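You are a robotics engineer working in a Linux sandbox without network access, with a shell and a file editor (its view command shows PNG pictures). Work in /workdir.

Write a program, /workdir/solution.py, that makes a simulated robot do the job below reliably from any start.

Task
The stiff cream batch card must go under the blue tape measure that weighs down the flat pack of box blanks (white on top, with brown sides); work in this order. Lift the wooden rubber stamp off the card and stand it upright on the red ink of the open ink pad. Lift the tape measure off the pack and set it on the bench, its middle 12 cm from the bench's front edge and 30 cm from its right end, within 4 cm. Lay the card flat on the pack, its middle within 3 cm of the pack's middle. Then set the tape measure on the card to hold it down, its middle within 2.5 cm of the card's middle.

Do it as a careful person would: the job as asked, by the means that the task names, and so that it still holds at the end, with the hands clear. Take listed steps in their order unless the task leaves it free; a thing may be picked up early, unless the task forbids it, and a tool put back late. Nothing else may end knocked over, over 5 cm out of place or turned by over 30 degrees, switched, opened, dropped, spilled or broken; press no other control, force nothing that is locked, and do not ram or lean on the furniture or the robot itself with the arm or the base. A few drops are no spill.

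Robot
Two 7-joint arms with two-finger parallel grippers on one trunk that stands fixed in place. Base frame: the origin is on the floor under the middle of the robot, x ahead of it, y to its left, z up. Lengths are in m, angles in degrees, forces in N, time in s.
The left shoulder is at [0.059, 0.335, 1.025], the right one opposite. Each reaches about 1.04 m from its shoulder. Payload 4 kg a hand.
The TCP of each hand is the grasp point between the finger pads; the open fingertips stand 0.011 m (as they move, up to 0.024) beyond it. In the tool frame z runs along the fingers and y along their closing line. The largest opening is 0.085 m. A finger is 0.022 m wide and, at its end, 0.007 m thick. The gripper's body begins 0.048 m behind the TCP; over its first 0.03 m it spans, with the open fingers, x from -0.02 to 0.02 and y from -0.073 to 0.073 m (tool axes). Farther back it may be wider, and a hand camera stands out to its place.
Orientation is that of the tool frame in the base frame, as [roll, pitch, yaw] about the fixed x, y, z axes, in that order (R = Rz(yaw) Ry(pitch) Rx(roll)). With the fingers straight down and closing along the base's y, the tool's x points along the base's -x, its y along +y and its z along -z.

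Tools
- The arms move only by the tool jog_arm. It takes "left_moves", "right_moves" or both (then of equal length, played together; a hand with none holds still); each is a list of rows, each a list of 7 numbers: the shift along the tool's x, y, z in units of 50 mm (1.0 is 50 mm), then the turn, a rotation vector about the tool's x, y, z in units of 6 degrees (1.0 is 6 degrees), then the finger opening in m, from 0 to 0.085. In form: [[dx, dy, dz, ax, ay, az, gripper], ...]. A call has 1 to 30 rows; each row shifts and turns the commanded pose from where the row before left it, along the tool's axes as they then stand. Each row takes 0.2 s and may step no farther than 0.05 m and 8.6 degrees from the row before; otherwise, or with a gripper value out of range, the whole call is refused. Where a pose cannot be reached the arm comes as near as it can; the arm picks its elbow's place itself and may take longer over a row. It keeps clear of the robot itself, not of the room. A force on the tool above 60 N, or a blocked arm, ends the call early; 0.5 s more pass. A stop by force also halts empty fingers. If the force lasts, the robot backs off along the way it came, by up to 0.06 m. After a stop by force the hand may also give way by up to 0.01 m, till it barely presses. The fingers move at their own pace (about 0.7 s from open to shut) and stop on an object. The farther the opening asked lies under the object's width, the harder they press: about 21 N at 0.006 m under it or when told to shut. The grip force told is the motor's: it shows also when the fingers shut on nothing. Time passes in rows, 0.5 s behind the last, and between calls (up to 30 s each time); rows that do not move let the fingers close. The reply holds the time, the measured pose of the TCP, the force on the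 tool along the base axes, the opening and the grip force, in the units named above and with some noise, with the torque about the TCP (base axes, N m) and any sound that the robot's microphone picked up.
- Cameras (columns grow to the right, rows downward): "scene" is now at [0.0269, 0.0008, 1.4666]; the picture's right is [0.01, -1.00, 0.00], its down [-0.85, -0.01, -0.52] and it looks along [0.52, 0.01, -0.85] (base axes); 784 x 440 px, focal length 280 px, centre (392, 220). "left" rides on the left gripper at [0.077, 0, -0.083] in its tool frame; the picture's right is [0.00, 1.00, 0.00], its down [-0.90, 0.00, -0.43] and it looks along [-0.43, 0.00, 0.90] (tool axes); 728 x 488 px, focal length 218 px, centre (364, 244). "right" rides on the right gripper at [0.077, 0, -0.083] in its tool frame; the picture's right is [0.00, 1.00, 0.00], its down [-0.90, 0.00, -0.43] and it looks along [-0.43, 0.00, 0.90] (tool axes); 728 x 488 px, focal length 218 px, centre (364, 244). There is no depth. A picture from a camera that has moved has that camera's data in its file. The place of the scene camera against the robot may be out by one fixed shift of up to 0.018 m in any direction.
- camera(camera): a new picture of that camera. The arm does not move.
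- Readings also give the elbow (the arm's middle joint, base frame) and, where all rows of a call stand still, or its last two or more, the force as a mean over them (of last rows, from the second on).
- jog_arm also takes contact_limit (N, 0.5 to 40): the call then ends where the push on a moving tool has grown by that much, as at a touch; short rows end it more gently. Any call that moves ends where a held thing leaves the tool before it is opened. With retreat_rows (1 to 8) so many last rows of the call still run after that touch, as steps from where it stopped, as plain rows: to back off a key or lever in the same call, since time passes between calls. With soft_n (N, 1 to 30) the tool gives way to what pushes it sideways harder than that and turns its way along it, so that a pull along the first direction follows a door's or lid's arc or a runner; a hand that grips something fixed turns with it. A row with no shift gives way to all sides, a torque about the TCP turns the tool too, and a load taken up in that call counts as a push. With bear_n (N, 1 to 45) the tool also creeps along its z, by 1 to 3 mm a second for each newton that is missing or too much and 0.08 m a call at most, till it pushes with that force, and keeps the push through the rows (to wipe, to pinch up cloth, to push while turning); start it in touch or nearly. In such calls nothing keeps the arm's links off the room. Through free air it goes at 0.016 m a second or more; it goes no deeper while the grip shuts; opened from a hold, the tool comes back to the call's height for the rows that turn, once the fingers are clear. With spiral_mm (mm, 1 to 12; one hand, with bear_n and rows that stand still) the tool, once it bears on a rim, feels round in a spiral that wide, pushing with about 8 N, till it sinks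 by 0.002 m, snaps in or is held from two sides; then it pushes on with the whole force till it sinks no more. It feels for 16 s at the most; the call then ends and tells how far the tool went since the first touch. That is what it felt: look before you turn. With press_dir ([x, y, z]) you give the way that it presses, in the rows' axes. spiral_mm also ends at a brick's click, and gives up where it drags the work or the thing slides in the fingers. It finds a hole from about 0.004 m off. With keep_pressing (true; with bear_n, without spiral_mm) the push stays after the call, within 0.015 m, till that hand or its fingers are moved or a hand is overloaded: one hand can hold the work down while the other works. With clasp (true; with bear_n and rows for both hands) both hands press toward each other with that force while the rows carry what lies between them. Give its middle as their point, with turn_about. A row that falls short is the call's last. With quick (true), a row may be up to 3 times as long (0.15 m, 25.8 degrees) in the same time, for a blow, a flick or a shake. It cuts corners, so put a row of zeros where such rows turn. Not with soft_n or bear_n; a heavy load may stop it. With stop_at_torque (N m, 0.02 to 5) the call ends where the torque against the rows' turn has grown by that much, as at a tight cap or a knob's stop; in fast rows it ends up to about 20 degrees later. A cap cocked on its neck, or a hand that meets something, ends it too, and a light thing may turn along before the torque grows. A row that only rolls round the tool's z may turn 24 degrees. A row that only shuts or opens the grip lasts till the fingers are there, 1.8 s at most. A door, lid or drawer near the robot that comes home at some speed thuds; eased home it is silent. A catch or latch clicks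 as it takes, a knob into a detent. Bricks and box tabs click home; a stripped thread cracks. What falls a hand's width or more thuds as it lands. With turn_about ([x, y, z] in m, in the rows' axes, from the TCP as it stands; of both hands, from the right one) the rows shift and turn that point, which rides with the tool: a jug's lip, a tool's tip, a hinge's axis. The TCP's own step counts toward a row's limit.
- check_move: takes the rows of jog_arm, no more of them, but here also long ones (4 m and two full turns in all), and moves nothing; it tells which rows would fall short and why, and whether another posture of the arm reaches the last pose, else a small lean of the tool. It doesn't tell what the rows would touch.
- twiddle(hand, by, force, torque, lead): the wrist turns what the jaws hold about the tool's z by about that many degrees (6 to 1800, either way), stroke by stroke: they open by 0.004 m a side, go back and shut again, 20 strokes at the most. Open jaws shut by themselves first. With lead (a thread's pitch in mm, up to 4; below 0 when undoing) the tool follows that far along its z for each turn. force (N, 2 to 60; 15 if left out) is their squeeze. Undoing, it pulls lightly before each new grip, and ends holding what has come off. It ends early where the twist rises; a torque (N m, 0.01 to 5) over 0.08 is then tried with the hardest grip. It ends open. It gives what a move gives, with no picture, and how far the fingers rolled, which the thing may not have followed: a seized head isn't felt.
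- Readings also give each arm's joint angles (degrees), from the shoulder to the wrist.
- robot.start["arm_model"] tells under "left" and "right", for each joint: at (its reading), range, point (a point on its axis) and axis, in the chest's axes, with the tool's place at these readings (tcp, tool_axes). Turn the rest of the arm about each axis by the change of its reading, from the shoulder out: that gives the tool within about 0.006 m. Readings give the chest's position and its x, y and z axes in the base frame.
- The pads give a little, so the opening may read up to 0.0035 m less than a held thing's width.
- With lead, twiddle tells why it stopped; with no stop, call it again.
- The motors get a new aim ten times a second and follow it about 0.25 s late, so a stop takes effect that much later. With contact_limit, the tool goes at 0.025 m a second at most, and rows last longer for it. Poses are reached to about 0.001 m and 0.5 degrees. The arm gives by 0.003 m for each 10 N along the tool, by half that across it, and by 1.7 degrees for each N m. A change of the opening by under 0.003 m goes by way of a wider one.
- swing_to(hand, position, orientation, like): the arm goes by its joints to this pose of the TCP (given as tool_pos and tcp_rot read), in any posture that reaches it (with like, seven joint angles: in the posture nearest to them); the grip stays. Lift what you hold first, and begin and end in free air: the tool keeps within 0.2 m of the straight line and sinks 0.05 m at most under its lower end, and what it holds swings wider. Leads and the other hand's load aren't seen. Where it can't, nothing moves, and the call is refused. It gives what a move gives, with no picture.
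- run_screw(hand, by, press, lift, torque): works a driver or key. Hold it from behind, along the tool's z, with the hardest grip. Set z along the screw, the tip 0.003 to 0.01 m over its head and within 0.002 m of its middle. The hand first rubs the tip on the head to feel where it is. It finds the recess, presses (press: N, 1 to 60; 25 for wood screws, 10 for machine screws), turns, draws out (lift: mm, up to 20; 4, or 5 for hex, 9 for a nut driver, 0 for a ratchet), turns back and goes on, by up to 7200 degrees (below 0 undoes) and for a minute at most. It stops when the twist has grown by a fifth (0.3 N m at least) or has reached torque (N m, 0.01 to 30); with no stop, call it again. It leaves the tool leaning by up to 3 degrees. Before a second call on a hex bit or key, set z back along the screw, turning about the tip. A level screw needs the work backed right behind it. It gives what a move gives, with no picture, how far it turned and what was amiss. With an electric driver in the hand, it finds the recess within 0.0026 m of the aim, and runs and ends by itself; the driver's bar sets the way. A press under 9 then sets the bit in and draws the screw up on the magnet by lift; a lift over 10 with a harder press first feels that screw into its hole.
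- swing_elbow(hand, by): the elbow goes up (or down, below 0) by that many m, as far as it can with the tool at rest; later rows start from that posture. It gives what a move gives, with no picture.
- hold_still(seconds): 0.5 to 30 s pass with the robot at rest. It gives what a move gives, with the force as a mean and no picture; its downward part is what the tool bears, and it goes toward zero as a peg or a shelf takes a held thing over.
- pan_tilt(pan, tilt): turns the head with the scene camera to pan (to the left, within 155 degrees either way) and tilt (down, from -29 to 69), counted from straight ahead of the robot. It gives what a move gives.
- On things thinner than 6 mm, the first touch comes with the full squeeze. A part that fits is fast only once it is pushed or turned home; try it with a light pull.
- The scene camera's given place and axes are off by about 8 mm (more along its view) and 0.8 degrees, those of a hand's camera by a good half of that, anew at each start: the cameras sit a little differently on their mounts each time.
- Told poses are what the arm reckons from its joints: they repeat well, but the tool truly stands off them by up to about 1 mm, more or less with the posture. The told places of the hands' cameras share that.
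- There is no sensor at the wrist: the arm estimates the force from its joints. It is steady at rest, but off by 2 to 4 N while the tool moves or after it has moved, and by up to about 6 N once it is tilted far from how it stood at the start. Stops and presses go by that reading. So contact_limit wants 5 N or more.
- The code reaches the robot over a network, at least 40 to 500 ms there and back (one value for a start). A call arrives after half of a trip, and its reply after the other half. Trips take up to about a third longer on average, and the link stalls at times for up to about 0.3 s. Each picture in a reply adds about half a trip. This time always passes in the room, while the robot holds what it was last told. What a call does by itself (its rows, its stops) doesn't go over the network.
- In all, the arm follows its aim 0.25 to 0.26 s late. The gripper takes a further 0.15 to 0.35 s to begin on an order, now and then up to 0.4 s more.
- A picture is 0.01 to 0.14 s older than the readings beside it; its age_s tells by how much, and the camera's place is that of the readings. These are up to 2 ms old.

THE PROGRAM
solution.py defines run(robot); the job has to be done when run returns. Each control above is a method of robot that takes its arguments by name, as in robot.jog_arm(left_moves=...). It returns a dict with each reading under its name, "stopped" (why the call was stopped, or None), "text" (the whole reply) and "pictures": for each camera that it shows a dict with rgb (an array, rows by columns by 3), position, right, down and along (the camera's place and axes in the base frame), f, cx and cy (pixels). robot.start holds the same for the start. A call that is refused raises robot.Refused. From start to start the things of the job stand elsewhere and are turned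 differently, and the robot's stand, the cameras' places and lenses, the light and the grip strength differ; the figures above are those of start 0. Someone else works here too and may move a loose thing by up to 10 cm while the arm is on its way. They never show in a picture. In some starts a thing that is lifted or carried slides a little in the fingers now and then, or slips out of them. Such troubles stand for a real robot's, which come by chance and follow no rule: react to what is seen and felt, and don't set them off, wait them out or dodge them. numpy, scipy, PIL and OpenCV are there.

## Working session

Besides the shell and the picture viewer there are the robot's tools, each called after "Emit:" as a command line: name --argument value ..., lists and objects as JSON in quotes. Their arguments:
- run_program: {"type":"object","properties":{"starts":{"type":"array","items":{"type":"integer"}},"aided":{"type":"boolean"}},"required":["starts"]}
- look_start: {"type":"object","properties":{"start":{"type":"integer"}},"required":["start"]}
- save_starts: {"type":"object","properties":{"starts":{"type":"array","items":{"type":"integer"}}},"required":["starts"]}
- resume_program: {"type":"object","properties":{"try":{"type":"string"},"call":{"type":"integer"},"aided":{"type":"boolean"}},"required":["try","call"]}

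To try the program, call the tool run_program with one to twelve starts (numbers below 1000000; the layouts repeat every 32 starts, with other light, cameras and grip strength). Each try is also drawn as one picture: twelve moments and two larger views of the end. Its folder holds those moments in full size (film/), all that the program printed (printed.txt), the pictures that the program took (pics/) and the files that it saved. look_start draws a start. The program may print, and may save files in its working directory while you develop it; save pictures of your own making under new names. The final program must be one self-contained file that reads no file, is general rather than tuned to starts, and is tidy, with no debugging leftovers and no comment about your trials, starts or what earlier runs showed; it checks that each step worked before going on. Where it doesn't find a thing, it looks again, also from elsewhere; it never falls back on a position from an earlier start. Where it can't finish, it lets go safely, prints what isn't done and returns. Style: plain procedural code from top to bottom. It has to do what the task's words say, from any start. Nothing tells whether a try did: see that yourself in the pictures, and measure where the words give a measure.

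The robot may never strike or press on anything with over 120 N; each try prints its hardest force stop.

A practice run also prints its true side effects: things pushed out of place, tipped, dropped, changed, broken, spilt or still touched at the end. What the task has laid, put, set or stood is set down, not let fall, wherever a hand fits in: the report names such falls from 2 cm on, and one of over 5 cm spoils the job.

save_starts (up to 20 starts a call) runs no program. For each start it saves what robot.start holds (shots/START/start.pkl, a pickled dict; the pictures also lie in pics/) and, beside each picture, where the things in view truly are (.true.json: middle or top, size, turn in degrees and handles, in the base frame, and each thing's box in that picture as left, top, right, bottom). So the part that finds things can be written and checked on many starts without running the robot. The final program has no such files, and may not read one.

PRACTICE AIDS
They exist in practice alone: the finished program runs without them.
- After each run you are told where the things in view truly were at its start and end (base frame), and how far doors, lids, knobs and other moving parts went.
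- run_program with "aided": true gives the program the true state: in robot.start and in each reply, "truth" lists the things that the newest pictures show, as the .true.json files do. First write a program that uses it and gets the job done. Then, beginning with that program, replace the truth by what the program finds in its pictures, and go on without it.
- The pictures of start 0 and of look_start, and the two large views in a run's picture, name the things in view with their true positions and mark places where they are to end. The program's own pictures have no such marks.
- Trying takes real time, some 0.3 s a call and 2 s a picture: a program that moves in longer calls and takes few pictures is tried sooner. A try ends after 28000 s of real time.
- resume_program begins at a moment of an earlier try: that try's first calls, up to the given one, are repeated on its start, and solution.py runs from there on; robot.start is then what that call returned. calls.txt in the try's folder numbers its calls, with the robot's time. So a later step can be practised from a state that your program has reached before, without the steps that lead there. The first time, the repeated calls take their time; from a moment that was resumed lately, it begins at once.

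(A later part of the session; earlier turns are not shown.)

```bash
cd /workdir && ls runs/050_start704/pics | grep png | tail -45 | tr '\n' ' '; echo; ls runs/050_start728/pics | grep png | tail -45 | tr '\n' ' '; echo; grep -n "^def " solution.py | sed -n 1,200p
```

```text
153_left.png 154_right.png 156_left.png 157_right.png 161_left.png 171_left.png 173_left.png 177_left.png 178_right.png 180_left.png 181_right.png 188_left.png 190_left.png 195_left.png 197_left.png 198_right.png 203_left.png 210_right.png 212_right.png 217_left.png 219_left.png 220_right.png 226_left.png 228_left.png 230_left.png 232_left.png 234_left.png 236_left.png 238_left.png 241_left.png 243_left.png 245_left.png 247_left.png 249_left.png 251_left.png 253_left.png 255_left.png 257_left.png 258_left.png 260_left.png 262_left.png 263_left.png 264_right.png 271_left.png 275_right.png 
145_left.png 151_left.png 152_right.png 154_left.png 155_right.png 159_left.png 169_left.png 171_left.png 175_left.png 176_right.png 178_left.png 179_right.png 186_left.png 188_left.png 192_left.png 194_left.png 195_right.png 200_left.png 207_right.png 209_right.png 214_left.png 216_left.png 217_right.png 222_left.png 224_left.png 226_left.png 229_left.png 231_left.png 233_left.png 235_left.png 237_left.png 239_left.png 241_left.png 243_left.png 245_left.png 247_left.png 249_left.png 251_left.png 252_left.png 255_left.png 257_left.png 258_left.png 259_right.png 265_left.png 269_right.png 
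46:def heading(yaw):
50:def turned(yaw):
54:def wrap(angle, period=360):
58:def tool_axes(attitude):
62:def attitude_of(axes, near_yaw):
67:def in_frame(frame, point):
72:def from_frame(frame, point):
76:def distance(a, b):
80:def slab(length, width, low, high):
85:def lathed(*profile):
89:def tape_case():
111:def placed(thing, points):
120:def extent(thing):
125:def top_of(thing):
129:def is_over(thing, point, margin=0.0):
133:def rests_on(thing, support):
137:def has_stayed(before, now, margin=0.012):
142:def gap_to(thing, points):
147:def tool_pose(readings, hand):
152:def tip_length(opening):
157:def hand_balls(opening):
170:def to_pixels(view, points):
175:def sample(view, image, points):
181:def grid_of(frame, xs, ys, z=0.0):
185:def colours(rgb, level):
202:def evidence(name, masks):
216:def unhidden(view, hand, readings):
239:def mounted(view, error):
245:def colour_cast(rgb):
252:def balanced(rgb, cast):
258:def view_of(job, hand, picture):
270:def take_view(job, hand):
291:def cut_out(view, name, parts):
309:def silhouette(piece, parts):
317:def parts_of(thing):
321:def pieces_around(views, thing):
325:def overlap(pieces, parts):
329:def likeness(pieces, thing):
349:def nudged(pieces, thing):
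366:def fit(views, thing, any_yaw=False):
382:def likely_places(views, bench, name, height):
402:def supports(job, name):
408:def support_under(job, name, point):
412:def floor_under(job, name, point):
417:def guesses(job, views, name):
432:def is_in_view(view, thing):
436:def has_room(job, thing):
444:def candidates(job, views, name):
456:def search(job, views, name, needed_elsewhere=LIKENESS_NEEDED):
469:def print_on(view, frame, half_length, half_width):
482:def match_print(job, view):
505:def card_on_pack(job, views):
513:def card_is_lifted(job):
517:def pack_is_seen_better(job, views, now):
525:def sight(job, views, name):
538:def edge_line(inside, seen, across, along):
553:def find_bench(views, height):
572:def tcp_of(job, hand):
576:def wrist_offset(hand, tcp, attitude):
580:def within_reach(hand, tcp, attitude):
588:def steps_along(job, hand, path, step, turn):
598:def rows_of(poses, opening):
607:def play(job, hand, poses, **options):
620:def move(job, hand, tcp, attitude=None, step=0.03, turn=6.0, **options):
625:def is_at(job, hand, tcp, attitude, tolerance=0.004):
630:def can_follow(job, hand, path):
639:def set_fingers(job, hand, opening):
646:def route(job, hand, tcp, attitude):
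656:def travel(job, hand, tcp, attitude):
666:def swing(job, hand, tcp, attitude, posture):
678:def facing(hand, bearing, lean):
683:def bearing_to(hand, point):
688:def easy_attitude(hand, tcp, axes):
693:def backed_off(point, attitude, gap):
697:def is_contorted(job, hand):
703:def stand_by(job, hand):
721:def crowding(job, poses, balls, handled=None):
731:def strain(hand, poses):
742:def choose(job, options):
771:def overview(job, y, bearing, lean):
782:def hover_over(job, hand, point, swing_by, lean, least_gap=0.2):
793:def have_moved(job, *names):
807:def find(job, name):
829:def adjust_cameras(job, sightings):
852:def calibrate(job, views):
869:def map_clutter(job, views):
885:def seen_by_both(job, views, name):
896:def survey(job):
926:def grips_of(thing):
942:def opening_for(grip):
946:def hand_pose(hand, thing, grip):
952:def loaded_balls(grip):
959:def way_in(pose):
963:def way_down(hand, goal, grip, rise):
970:def plan_transfer(job, name, goals):
989:def holds(job, hand, grip):
993:def let_go(job, hand, opening=0.07):
998:def pick_up(job, hand, name, grip):
1021:def plan_carry(job, hand, name, grip, goals, first_lift):
1039:def slide_of(job, hand, name, grip):
1049:def follow(job, hand, name, grip, path):
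1067:def carry(job, hand, name, grip, goals_of, watched):
1095:def touch_down(job, hand, lowest):
1104:def transfer(job, name, places_of, watched):
1126:def upright_at(name, at, yaw, cost, standoff=0.0):
1130:def places_on_ink(job):
1135:def tape_spot(job):
1139:def places_aside(job):
1145:def places_on_card(job):
1161:def outline_of(card):
1166:def ways_to_push(job, stroke, opening, leans, cost=0.0):
1187:def reach_card(job, plan):
1197:def obstruction(job, points):
1203:def course_to_edge(job):
1217:def pushes_along(job, course, behind, openings, cost):
1236:def plan_bench_push(job):
1252:def push_card_to_edge(job):
1272:def worst_overhang(job):
1279:def push_card_onto_pack(job):
1296:def pinch_pose(job):
1306:def laying_pose(job, card):
1319:def pinch_card(job):
1333:def lay_card(job):
1359:def lift_card_onto_pack(job):
1377:def find_card(job):
1390:def stamp_is_on_ink(job):
1395:def tape_is_aside(job):
1400:def tape_is_on_card(job):
1405:def card_is_on_pack(job):
1412:def stand_stamp_on_ink(job):
1416:def set_tape_aside(job):
1420:def set_tape_on_card(job):
1424:def next_step(job):
1442:def work(job):
1457:def report(job):
1464:def run(robot):
```

```bash
cd /workdir && sed -n 1036,1124p solution.py; python3 -c "
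from PIL import Image
a=[Image.open('runs/050_start704/pics/%s_left.png'%n) for n in ('197','203','226')]+[Image.open('runs/050_start728/pics/%s_left.png'%n) for n in ('194','200','222')]
w,h=a[0].size
m=Image.new('RGB',(3*w,2*h))
for i,im in enumerate(a): m.paste(im,((i%3)*w,(i//3)*h))
m.resize((3*w*2//3,2*h*2//3)).save('regrip_check.png')
"
```

```text
    return next((option for option in options[:20] if can_follow(job, hand, option["path"])), None)


def slide_of(job, hand, name, grip):
    """How far the held thing has slid down in the fingers, going by its outline between them."""
    tcp, axes = tool_pose(job["readings"], hand)
    parts = [tcp + (part - grip["point"]) @ tool_axes(grip["attitude"]) @ axes.T for part in PARTS[name]]
    pieces = [cut_out(take_view(job, hand), name, parts)]
    ahead = heading(job["attitude"][hand][0])
    shifts = [forth * ahead - down * UP for down in np.arange(0, 0.051, 0.005) for forth in np.arange(-3, 4) * 0.004]
    return -max(shifts, key=lambda shift: overlap(pieces, [part + shift for part in parts]))[2]


def follow(job, hand, name, grip, path):
    """Carry the thing along the path in short stages. Returns whether it came through sitting as it was gripped.

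    If it slides, the hand rises by as much and the grip is corrected.
    """
    poses = steps_along(job, hand, path, 0.014, 5.0)
    for first in range(0, len(poses) - 1, 3):
        if play(job, hand, poses[first:first + 4]) or not holds(job, hand, grip):
            return False
        slide = slide_of(job, hand, name, grip)
        if slide > SLIDE_NOTICED:
            thing_axes = tool_pose(job["readings"], hand)[1] @ tool_axes(grip["attitude"]).T
            grip["point"] = grip["point"] + slide * UP @ thing_axes
            move(job, hand, tcp_of(job, hand) + slide * UP, step=0.012)
            return False
    return True


def carry(job, hand, name, grip, goals_of, watched):
    """Bring the held thing over a goal, checking on the way that the goal is still there. Returns the goal.

    A doubt from the last look, which is a distant one, is not heeded again once a closer look has cleared it.
    """
    first_lift, doubted = LIFT + (0.06 if job["things"][name]["lying"] else 0.0), None
    for _ in range(6):
        plan = holds(job, hand, grip) and plan_carry(job, hand, name, grip, goals_of(job), first_lift)
        if not plan:
            break
        first_lift = 0.0
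        if not follow(job, hand, name, grip, plan["path"][:2]):
            continue
        views = [take_view(job, hand)]
        for other in watched:
            sight(job, views, other)
        goal = min(goals_of(job), key=lambda g: distance(g["at"], plan["goal"]["at"])
                   + abs(wrap(g["yaw"] - plan["goal"]["yaw"])) / 1000)
        tcp, attitude = hand_pose(hand, goal, grip)
        attitude[0] = job["attitude"][hand][0] + wrap(attitude[0] - job["attitude"][hand][0])
        over = np.array([*tcp[:2], plan["path"][2][0][2]])
        if has_stayed(plan["goal"], goal) and follow(job, hand, name, grip, [(over, attitude)]):
            if has_stayed(goal, doubted) or not have_moved(job, *watched):
                return goal
            doubted = goal
    return None


def touch_down(job, hand, lowest):
    """Lower the hand until it, or what it holds, rests on something."""
    for _ in range(4):
        start = tcp_of(job, hand)
        move(job, hand, np.array([*start[:2], lowest]), step=0.002, contact_limit=5)
        if start[2] - tcp_of(job, hand)[2] < 0.003:
            break


def transfer(job, name, places_of, watched):
    """One try at setting the thing on one of its places; ends with a look at it.

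    Failing that, it is stood where it is or, if it has fallen over, laid where it can be taken better.
    """
    thing = job["things"][name]
    retreats = [upright_at(name, thing["at"], thing["yaw"] + turn, 1.5 if thing["lying"] else 4.0)
                for turn in range(0, 360, 45)]
    if thing["lying"]:
        retreats += [dict(upright_at(name, tape_spot(job), yaw, 2.5), lying=True) for yaw in (210, 270, 330)]
    plan = plan_transfer(job, name, places_of(job) + (retreats if thing["lying"] else []))
    if plan and pick_up(job, plan["hand"], name, plan["grip"]):
        hand, grip = plan["hand"], plan["grip"]
        goal = (carry(job, hand, name, grip, lambda job: places_of(job) + retreats, watched)
                or carry(job, hand, name, grip, lambda job: retreats, ()))
        if holds(job, hand, grip):
            touch_down(job, hand, job["bench"]["at"][2] + 0.02)
        job["things"][name] = goal or dict(thing, at=tcp_of(job, hand) - grip["point"][2] * UP)
        let_go(job, hand, opening_for(grip))
    find(job, name)
```

View /workdir/regrip_check.png

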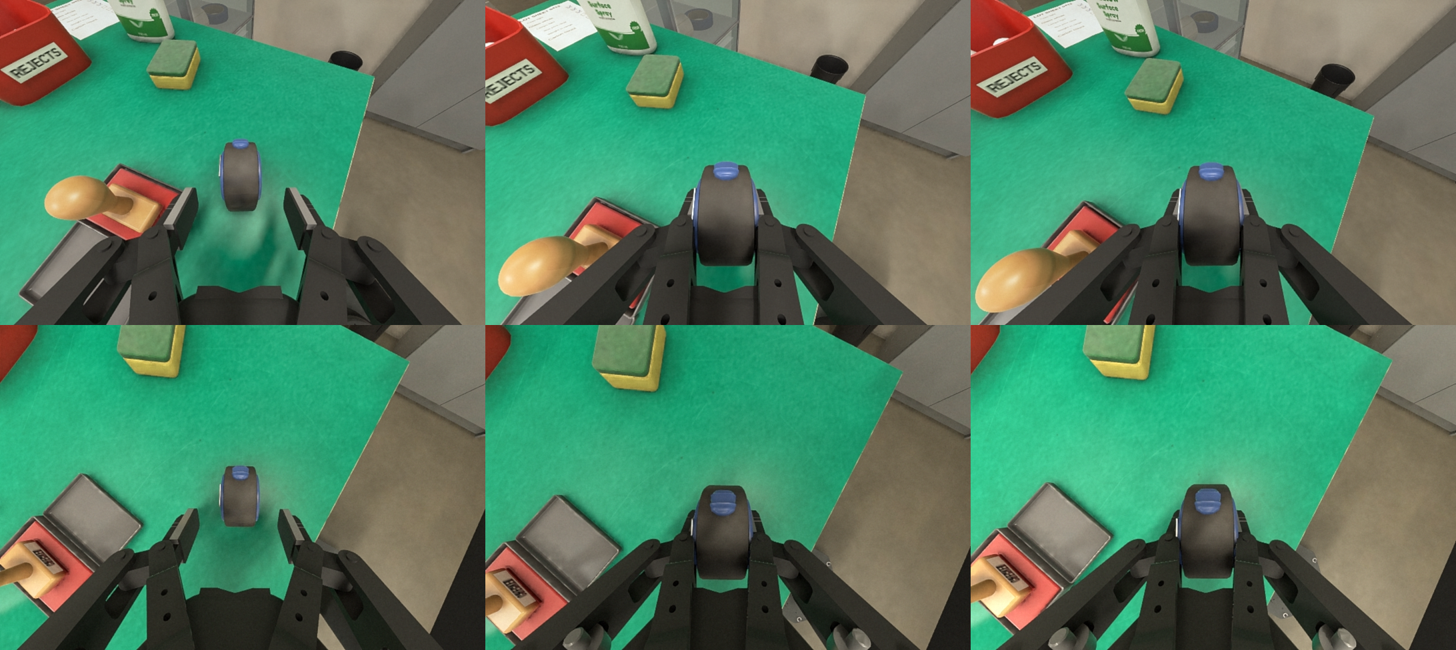

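```bash
cd /workdir && sed -n 986,1020p solution.py && cmp solution.py final_v4.py && cat > solution.py <<'EOF'
def run(robot):
    print(robot.start["text"])
    robot.camera(camera="left")
    robot.camera(camera="scene")
EOF
```

```text
    return choose(job, options)


def holds(job, hand, grip):
    return abs(job["readings"][hand + "_gripper_width"] - grip["width"]) < 0.012


def let_go(job, hand, opening=0.07):
    set_fingers(job, hand, opening)
    move(job, hand, backed_off(tcp_of(job, hand), job["attitude"][hand], 0.08))


def pick_up(job, hand, name, grip):
    """Look once more from just short of the thing, then grip it. Returns whether it is held."""
    before = job["things"][name]
    job["opening"][hand] = 0.085
    if not travel(job, hand, *way_in(hand_pose(hand, before, grip))[0]):
        return False
    thing = sight(job, [take_view(job, hand)], name)
    if not has_stayed(before, thing):
        return False
    thing["yaw"] = before["yaw"] + wrap(thing["yaw"] - before["yaw"], 180)
    tcp, attitude = hand_pose(hand, thing, grip)
    job["opening"][hand] = opening_for(grip)
    move(job, hand, backed_off(tcp, attitude, 0.055), attitude, step=0.008)
    if not have_moved(job, name):
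        move(job, hand, tcp, attitude, step=0.005, contact_limit=9)
    if is_at(job, hand, tcp, attitude, 0.006):
        set_fingers(job, hand, 0.0)
        if holds(job, hand, grip):
            return True
    let_go(job, hand, opening_for(grip))
    return False
```

Emit:
resume_program --try "050_start704" --call 173

```text
start 704: the program ran to its end; ended at 311 s after 2 calls; force stops 0; side effects: none; picture: runs/051_start704/film.png
truly, at the start (base frame, m): rubber stamp middle [0.64, -0.03, 0.82], turned -90.0 degrees; pad top [0.755, -0.159, 0.794], turned 7.0 degrees; tape measure middle [0.7, 0.21, 0.853], turned -90.0 degrees; batch card middle [0.64, -0.03, 0.78], turned -90.0 degrees; pack of box blanks middle [0.7, 0.25, 0.8], turned 0.0 degrees; ink pad middle [0.751, -0.123, 0.788], turned 7.0 degrees
truly, at the end (base frame, m): rubber stamp middle [0.754, -0.158, 0.833], turned -173.0 degrees; pad top [0.755, -0.159, 0.794], turned 7.0 degrees; tape measure middle [0.679, -0.26, 0.813], turned -54.0 degrees; batch card middle [0.699, 0.234, 0.82], turned -91.0 degrees; pack of box blanks middle [0.7, 0.25, 0.8], turned 0.0 degrees; ink pad middle [0.751, -0.123, 0.788], turned 7.0 degrees; sponge middle [0.88, -0.38, 0.796]; marker pen middle [0.968, 0.0, 0.789], turned -107.0 degrees; spray bottle middle [1.02, -0.45, 0.915], turned -160.0 degrees; sample box middle [0.87, 0.13, 0.828], turned -90.0 degrees; spray bottle trigger middle [1.054, -0.437, 1.005], turned to -0.0 degrees (shut 0.0, open 20.0)
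truly, parts that move: sample box flap turns from 0 (shut) to 150 (open) degrees: -0 at the start, -0 to -0 on the way, -0 at the end; empty bulb box flap turns from 0 (shut) to 150 (open) degrees: 125 at the start, 125 to 125 on the way, 125 at the end; empty bulb box flap turns from 0 (shut) to 150 (open) degrees: 125 at the start, 125 to 125 on the way, 125 at the end; empty bulb box flap turns from 0 (shut) to 150 (open) degrees: 125 at the start, 125 to 125 on the way, 125 at the end; voltage dial turns from 0 (shut) to 120 (open) degrees: 60 at the start, 60 to 60 on the way, 60 at the end; spray bottle trigger turns from 0 (shut) to 20 (open) degrees: -0 at the start, -0 to -0 on the way, -0 at the end
time_s: 311.0
left_tool_pos: [0.6659, -0.2434, 0.902]
left_tcp_rot: [179.9, -49.8, -60.7]
left_force: [-3.1, 0.3, -1.0]
left_ft_torque: [-0.06, -0.2, 0.17]
left_gripper_width: 0.0
left_finger_force: 2.3
left_joint angles: [15.6, 65.6, -52.0, 65.3, 58.7, 20.8, -11.3]
left_elbow: [0.429, 0.235, 1.2029]
right_tool_pos: [0.4701, -0.4198, 1.0811]
right_tcp_rot: [-179.8, -40.3, 39.7]
right_force: [1.3, -0.4, -1.5]
right_ft_torque: [0.04, -0.07, 0.0]
right_gripper_width: 0.0848
right_finger_force: 0.1
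right_joint angles: [-32.5, 6.5, 9.1, 107.1, -45.1, 67.2, 99.8]
right_elbow: [0.098, -0.3609, 1.4428]
left joints allow a turn about the tool's z of: [190.0, -250.0]
chest position: [-0.0, -0.0001, 1.0249]
chest axes: [[1.0, 0.0, 0.0], [0.0, 1.0, 0.0], [0.0, 0.0, 1.0]]
head pan, tilt: [9.5, 47.6]
```

Emit:
resume_program --try "050_start728" --call 172

```text
start 728: the program ran to its end; ended at 297 s after 2 calls; force stops 0; side effects: none; picture: runs/052_start728/film.png
truly, at the start (base frame, m): rubber stamp middle [0.59, 0.02, 0.82], turned -90.0 degrees; pad top [0.779, -0.003, 0.794], turned 170.0 degrees; tape measure middle [0.65, 0.26, 0.853], turned -90.0 degrees; checking bench top top [0.64, 0.35, 0.78], turned -90.0 degrees; batch card middle [0.59, 0.02, 0.78], turned -90.0 degrees; pack of box blanks middle [0.65, 0.3, 0.8], turned 0.0 degrees; sample box flap middle [0.817, 0.18, 0.876], turned to -0.0 degrees (shut 0.0, open 150.0); empty bulb box middle [0.82, 0.26, 0.828], turned -90.0 degrees; empty bulb box middle [0.82, 0.34, 0.828], turned -90.0 degrees; empty bulb box flap middle [0.863, 0.26, 0.901], turned to 125.0 degrees (shut 0.0, open 150.0); empty bulb box flap middle [0.863, 0.34, 0.901], turned to 125.0 degrees (shut 0.0, open 150.0); sample box middle [0.82, 0.18, 0.828], turned -90.0 degrees
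truly, at the end (base frame, m): rubber stamp middle [0.78, -0.006, 0.833], turned -11.0 degrees; pad top [0.779, -0.003, 0.794], turned 170.0 degrees; tape measure middle [0.614, -0.183, 0.813], turned -60.0 degrees; batch card middle [0.652, 0.284, 0.82], turned -90.0 degrees; pack of box blanks middle [0.65, 0.3, 0.8], turned 0.0 degrees; ink pad middle [0.773, -0.039, 0.788], turned 170.0 degrees; sponge middle [0.83, -0.33, 0.796]; marker pen middle [0.918, 0.05, 0.789], turned -107.0 degrees; spray bottle middle [0.97, -0.4, 0.915], turned -160.0 degrees; sample box flap middle [0.817, 0.18, 0.876], turned to -0.0 degrees (shut 0.0, open 150.0); sample box middle [0.82, 0.18, 0.828], turned -90.0 degrees
truly, parts that move: sample box flap turns from 0 (shut) to 150 (open) degrees: -0 at the start, -0 to -0 on the way, -0 at the end; empty bulb box flap turns from 0 (shut) to 150 (open) degrees: 125 at the start, 125 to 125 on the way, 125 at the end; empty bulb box flap turns from 0 (shut) to 150 (open) degrees: 125 at the start, 125 to 125 on the way, 125 at the end; empty bulb box flap turns from 0 (shut) to 150 (open) degrees: 125 at the start, 125 to 125 on the way, 125 at the end
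time_s: 296.7
left_tool_pos: [0.6152, -0.1851, 0.8811]
left_tcp_rot: [-179.7, -30.1, -60.8]
left_force: [-1.2, -0.6, -0.4]
left_ft_torque: [0.07, -0.31, 0.12]
left_gripper_width: 0.0
left_finger_force: 32.3
left_joint angles: [60.0, 58.2, 50.0, 66.1, -69.5, 55.0, 59.7]
left_elbow: [0.247, 0.0219, 1.2429]
right_tool_pos: [0.4699, -0.4199, 1.0772]
right_tcp_rot: [179.7, -40.0, 40.1]
right_force: [-0.5, -0.2, 0.5]
right_ft_torque: [0.04, -0.01, 0.08]
right_gripper_width: 0.0853
right_finger_force: 0.0
right_joint angles: [-31.9, 6.5, 9.5, 107.8, -45.2, 66.4, 100.4]
right_elbow: [0.0981, -0.36, 1.4432]
left joints allow a turn about the tool's z of: [180.0, -230.0]
chest position: [0.0, 0.0, 1.0249]
chest axes: [[1.0, 0.0, 0.0], [0.0, 1.0, 0.0], [0.0, 0.0, 1.0]]
head pan, tilt: [9.2, 45.3]
stopped in row 3 (left hand): the held thing left the tool; the commanded pose is now the measured one
```

```bash
cd /workdir && cp final_v4.py solution.py && cmp solution.py runs/050_start704/solution.py && echo "solution.py is the version of run 050" && python3 -m py_compile solution.py && python3 - <<'EOF'
import glob,re
for d in sorted(glob.glob('runs/050_start*')):
    calls=[l.split()[3] for l in open(d+'/calls.txt') if len(l.split())>3]
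    s=''.join({'jog_arm':'j','camera':'c','check_move':'K','swing_to':'S'}[c] for c in calls)
    print(d[-3:],len(calls),s.count('K'),open(d+'/printed.txt').read().strip())
    print('   ',re.sub(r'(jc){4,}',lambda m:'(jc*%d)'%(len(m.group(0))//2),s))
EOF
```

```text
solution.py is the version of run 050
704 240 10 Done.
    jjccjjcjcjcjjjcjcjcKjcjccjjK(jc*8)cjcjcccjjjjjjcjKjcjccjjK(jc*13)cjcjjjjjjjjcjcKjccjccjjjjjjjcjSjjccjccjjcjjjjjSjcjcKjccjccjjjjjcjcKjjcjccjjKjcjjjjjcjcjKjjcjccjjK(jc*16)cjcjcccjjjjjcjjcj
706 214 8 Done.
    jjccjjcjcjcjjjcjcjcKjcjccjjK(jc*8)cjcjcccjjjjjcjKjcjccjjK(jc*12)cjcjjjjjjcjjcKjccjccjjjjjjjcjSjjccjccjjcjjjjjSjcjcKjccjccjjjjjcjcKjcjccjjK(jc*16)cjcjcccjjjjjcjjcj
709 211 9 Done.
    jjccjjcjcjcjjcjcjcKjcjccjjKjcjcjccjcjcccjjjjjcjKjcjccjjK(jc*12)cjcjjjjjjjcjcKjccjccjjcKjccjccjjjjjjjcjSjjccjccjjcjjjjjSjcjcKjccjccjjjjjcjcKjcjccjjK(jc*15)cjcjcccjjjjjcjjcj
716 202 8 Done.
    jjccjjcjcjcjjcjcjcKjcjccjjK(jc*7)cjcjcccjjjjjcKjcjccjjK(jc*12)cjcjjjjjcjcKjccjccjjjjjjjcjSjjccjccjjcjjjjjSjcjcKjccjccjjjjjcjcjKjcjccjjK(jc*12)cjcjcccjjjjjjcjjcj
718 207 8 Done.
    jjccjjcjcjcjjcjcjcKjcjccjjK(jc*6)cjcjcccjjjjjcjKjcjccjjK(jc*12)cjcjjjjjjcjjcKjccjccjjjjjjjcjSjjccjccjjcjjjjjSjcjcKjccjccjjjjjcjcKjcjccjjK(jc*15)cjcjcccjjjjjcjjcj
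721 215 9 Done.
    jjccjjcjcjcjjjcjcjcjjKjcjccjjK(jc*6)cjcjcccjjjjjjjcKjcjccjjK(jc*12)cjcjjjjjcjcKjccjccjcKjccjccjjjjjjjcjSjjccjccjjcjjjjjSjcjcKjccjccjjjjjcjcjKjcjccjjK(jc*12)cjcjcccjjjjjjjcjjcj
723 215 8 Done.
    jjccjjcjcjcjjcjcjcjjKjcjccjjK(jc*7)cjcjcccjjjjjjjjcjKjcjccjjK(jc*12)cjcjjjjjjjcjjcKjccjccjjjjjjjcjSjjccjccjjcjjjjjSjcjcKjccjccjjjjjcjcKjcjccjjK(jc*15)cjcjcccjjjjjcjjcj
726 217 9 Done.
    jjccjjjcjcjcjjcjcjcKjcjccjjK(jc*5)cjcjcccjjjjjcjKjcjccjjK(jc*12)cjcjjjjjjcjjjcKjccjccjcKjccjccjjjjjjjjcjSjjccjccjjcjjjjjSjcjcKjccjccjjjjjcjcKjcjccjjK(jc*15)cjcjcccjjjjjcjjcj
728 237 10 Done.
    jjccjjcjcjcjjcjcjcjjKjcjccjjK(jc*7)cjcjcjcccjjjjjjjcjKjcjccjjK(jc*12)cjcjjjjjjcjjcKjccjccjjjjjjjjcjSjjccjccjjcjjjjjSjcjcKjccjccjjjjjcjcKjcjccjjKjcjjjjjcjcjKjcjccjjK(jc*15)cjcjcccjjjjjcjjcjj
733 216 10 Done.
    jjccjjcjcjcjjcjcjcKjcjccjjK(jc*5)cjcjcccjjjjjcKjcjccjjK(jc*12)cjcjjjjjcjcKjccjccjjjjjjjcjSjjccjccjjcjjjjjSjcjcKjccjccjjjjjcjcjKjcjccjjKjcjjjjcjcKjcjccjjK(jc*11)cjcjcccjjjjjjSjcjjcj
735 213 8 Done.
    jjccjjcjcjcjjjjcjcjcKjcjccjjK(jc*7)cjcjcccjjjjjcjKjcjccjjK(jc*12)cjcjjjjjjjcjcKjccjccjjjjjjjcjSjjccjccjjcjjjjjSjcjcKjccjccjjjjjcjcKjcjccjjK(jc*15)cjcjcccjjjjjcjSjjcj
741 200 8 Done.
    jjccjjcjcjcjjcjcjcKjcjccjjKjcjcjccjcjcccjjjjjcjKjcjccjjK(jc*12)cjcjjjjjjcjcKjccjccjjjjjjjcjSjjccjccjjcjjjjjSjcjcKjccjccjjjjjcjcKjcjccjjK(jc*15)cjcjcccjjjjjcjjcj
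```

```bash
cd /workdir && python3 - <<'EOF'
calls=[l.split()[3] for l in open('runs/050_start733/calls.txt') if len(l.split())>3]
s=''.join({'jog_arm':'j','camera':'c','check_move':'K','swing_to':'S'}[c] for c in calls)
i=s.index('KjcjjjjcjcK')
print('check_move call',i+1)
print(''.join(open('runs/050_start733/calls.txt').readlines()[i:i+9]))
EOF
cat > solution.py <<'EOF'
def run(robot):
    print(robot.start["text"])
EOF
```

```text
check_move call 156
156 274.3 s check_move
157 275.6 s jog_arm
158 275.7 s camera
159 277.1 s jog_arm
160 279.5 s jog_arm
161 280.7 s jog_arm
162 283.3 s jog_arm
163 283.4 s camera
164 286.4 s jog_arm
```

Emit:
resume_program --try "050_start733" --call 159

```text
start 733: the program ran to its end; ended at 277 s after 0 calls; force stops 0; side effects: none; picture: runs/053_start733/film.png
truly, at the start (base frame, m): rubber stamp middle [0.59, -0.03, 0.82], turned -90.0 degrees; pad top [0.707, -0.148, 0.794], turned -88.0 degrees; tape measure middle [0.65, 0.21, 0.853], turned -90.0 degrees; checking bench top top [0.64, 0.3, 0.78], turned -90.0 degrees; batch card middle [0.59, -0.03, 0.78], turned -90.0 degrees; pack of box blanks middle [0.65, 0.25, 0.8], turned 0.0 degrees; sample box flap middle [0.817, 0.13, 0.876], turned to -0.0 degrees (shut 0.0, open 150.0); empty bulb box middle [0.82, 0.21, 0.828], turned -90.0 degrees; empty bulb box middle [0.82, 0.29, 0.828], turned -90.0 degrees; empty bulb box flap middle [0.863, 0.21, 0.901], turned to 125.0 degrees (shut 0.0, open 150.0); empty bulb box flap middle [0.863, 0.29, 0.901], turned to 125.0 degrees (shut 0.0, open 150.0); sample box middle [0.82, 0.13, 0.828], turned -90.0 degrees; ink pad middle [0.743, -0.147, 0.788], turned -88.0 degrees
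truly, at the end (base frame, m): rubber stamp middle [0.706, -0.148, 0.833], turned -88.0 degrees; pad top [0.707, -0.148, 0.794], turned -88.0 degrees; tape measure middle [0.636, -0.228, 0.813], turned -150.0 degrees; checking bench top top [0.64, 0.3, 0.78], turned -90.0 degrees; batch card middle [0.651, 0.233, 0.82], turned -91.0 degrees; pack of box blanks middle [0.65, 0.25, 0.8], turned 0.0 degrees; ink pad middle [0.743, -0.147, 0.788], turned -88.0 degrees; sponge middle [0.83, -0.38, 0.796]; marker pen middle [0.918, 0.0, 0.789], turned -107.0 degrees; sample box flap middle [0.817, 0.13, 0.876], turned to -0.0 degrees (shut 0.0, open 150.0); spray bottle middle [0.97, -0.45, 0.915], turned -160.0 degrees; sample box middle [0.82, 0.13, 0.828], turned -90.0 degrees; light bulb middle [0.819, 0.477, 0.83], turned -70.0 degrees; light bulb middle [0.819, 0.539, 0.83], turned -90.0 degrees
truly, parts that move: sample box flap turns from 0 (shut) to 150 (open) degrees: -0 at the start, -0 to -0 on the way, -0 at the end; empty bulb box flap turns from 0 (shut) to 150 (open) degrees: 125 at the start, 125 to 125 on the way, 125 at the end; empty bulb box flap turns from 0 (shut) to 150 (open) degrees: 125 at the start, 125 to 125 on the way, 125 at the end; empty bulb box flap turns from 0 (shut) to 150 (open) degrees: 125 at the start, 125 to 125 on the way, 125 at the end
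time_s: 277.1
left_tool_pos: [0.4687, 0.4196, 1.0794]
left_tcp_rot: [-179.6, -40.0, -40.1]
left_force: [-0.1, 0.4, -1.1]
left_ft_torque: [-0.26, -0.29, -0.13]
left_gripper_width: 0.0851
left_finger_force: 0.0
left_joint angles: [-96.1, 48.2, -105.2, 105.9, 27.5, 54.2, 30.1]
left_elbow: [0.0139, 0.6359, 1.31]
right_tool_pos: [0.6176, -0.2317, 0.8846]
right_tcp_rot: [179.6, -40.0, 31.2]
right_force: [0.5, 1.0, -0.9]
right_ft_torque: [0.07, 0.08, -0.12]
right_gripper_width: 0.0
right_finger_force: 16.1
right_joint angles: [-9.3, 31.7, -12.0, 116.0, -99.3, 13.6, 127.4]
right_elbow: [0.276, -0.3712, 1.383]
right joints allow a turn about the tool's z of: [360.0, -50.0]
chest position: [0.0, -0.0001, 1.0248]
chest axes: [[1.0, 0.0, 0.0], [0.0, 1.0, 0.0], [0.0, 0.0, 1.0]]
head pan, tilt: [17.0, 51.0]
```

```bash
cd /workdir && cp final_v4.py solution.py && cmp solution.py runs/050_start733/solution.py && python3 -m py_compile solution.py && echo "final restored" && wc -l solution.py && grep -n "^def run" solution.py
```

```text
final restored
1488 solution.py
1464:def run(robot):
```

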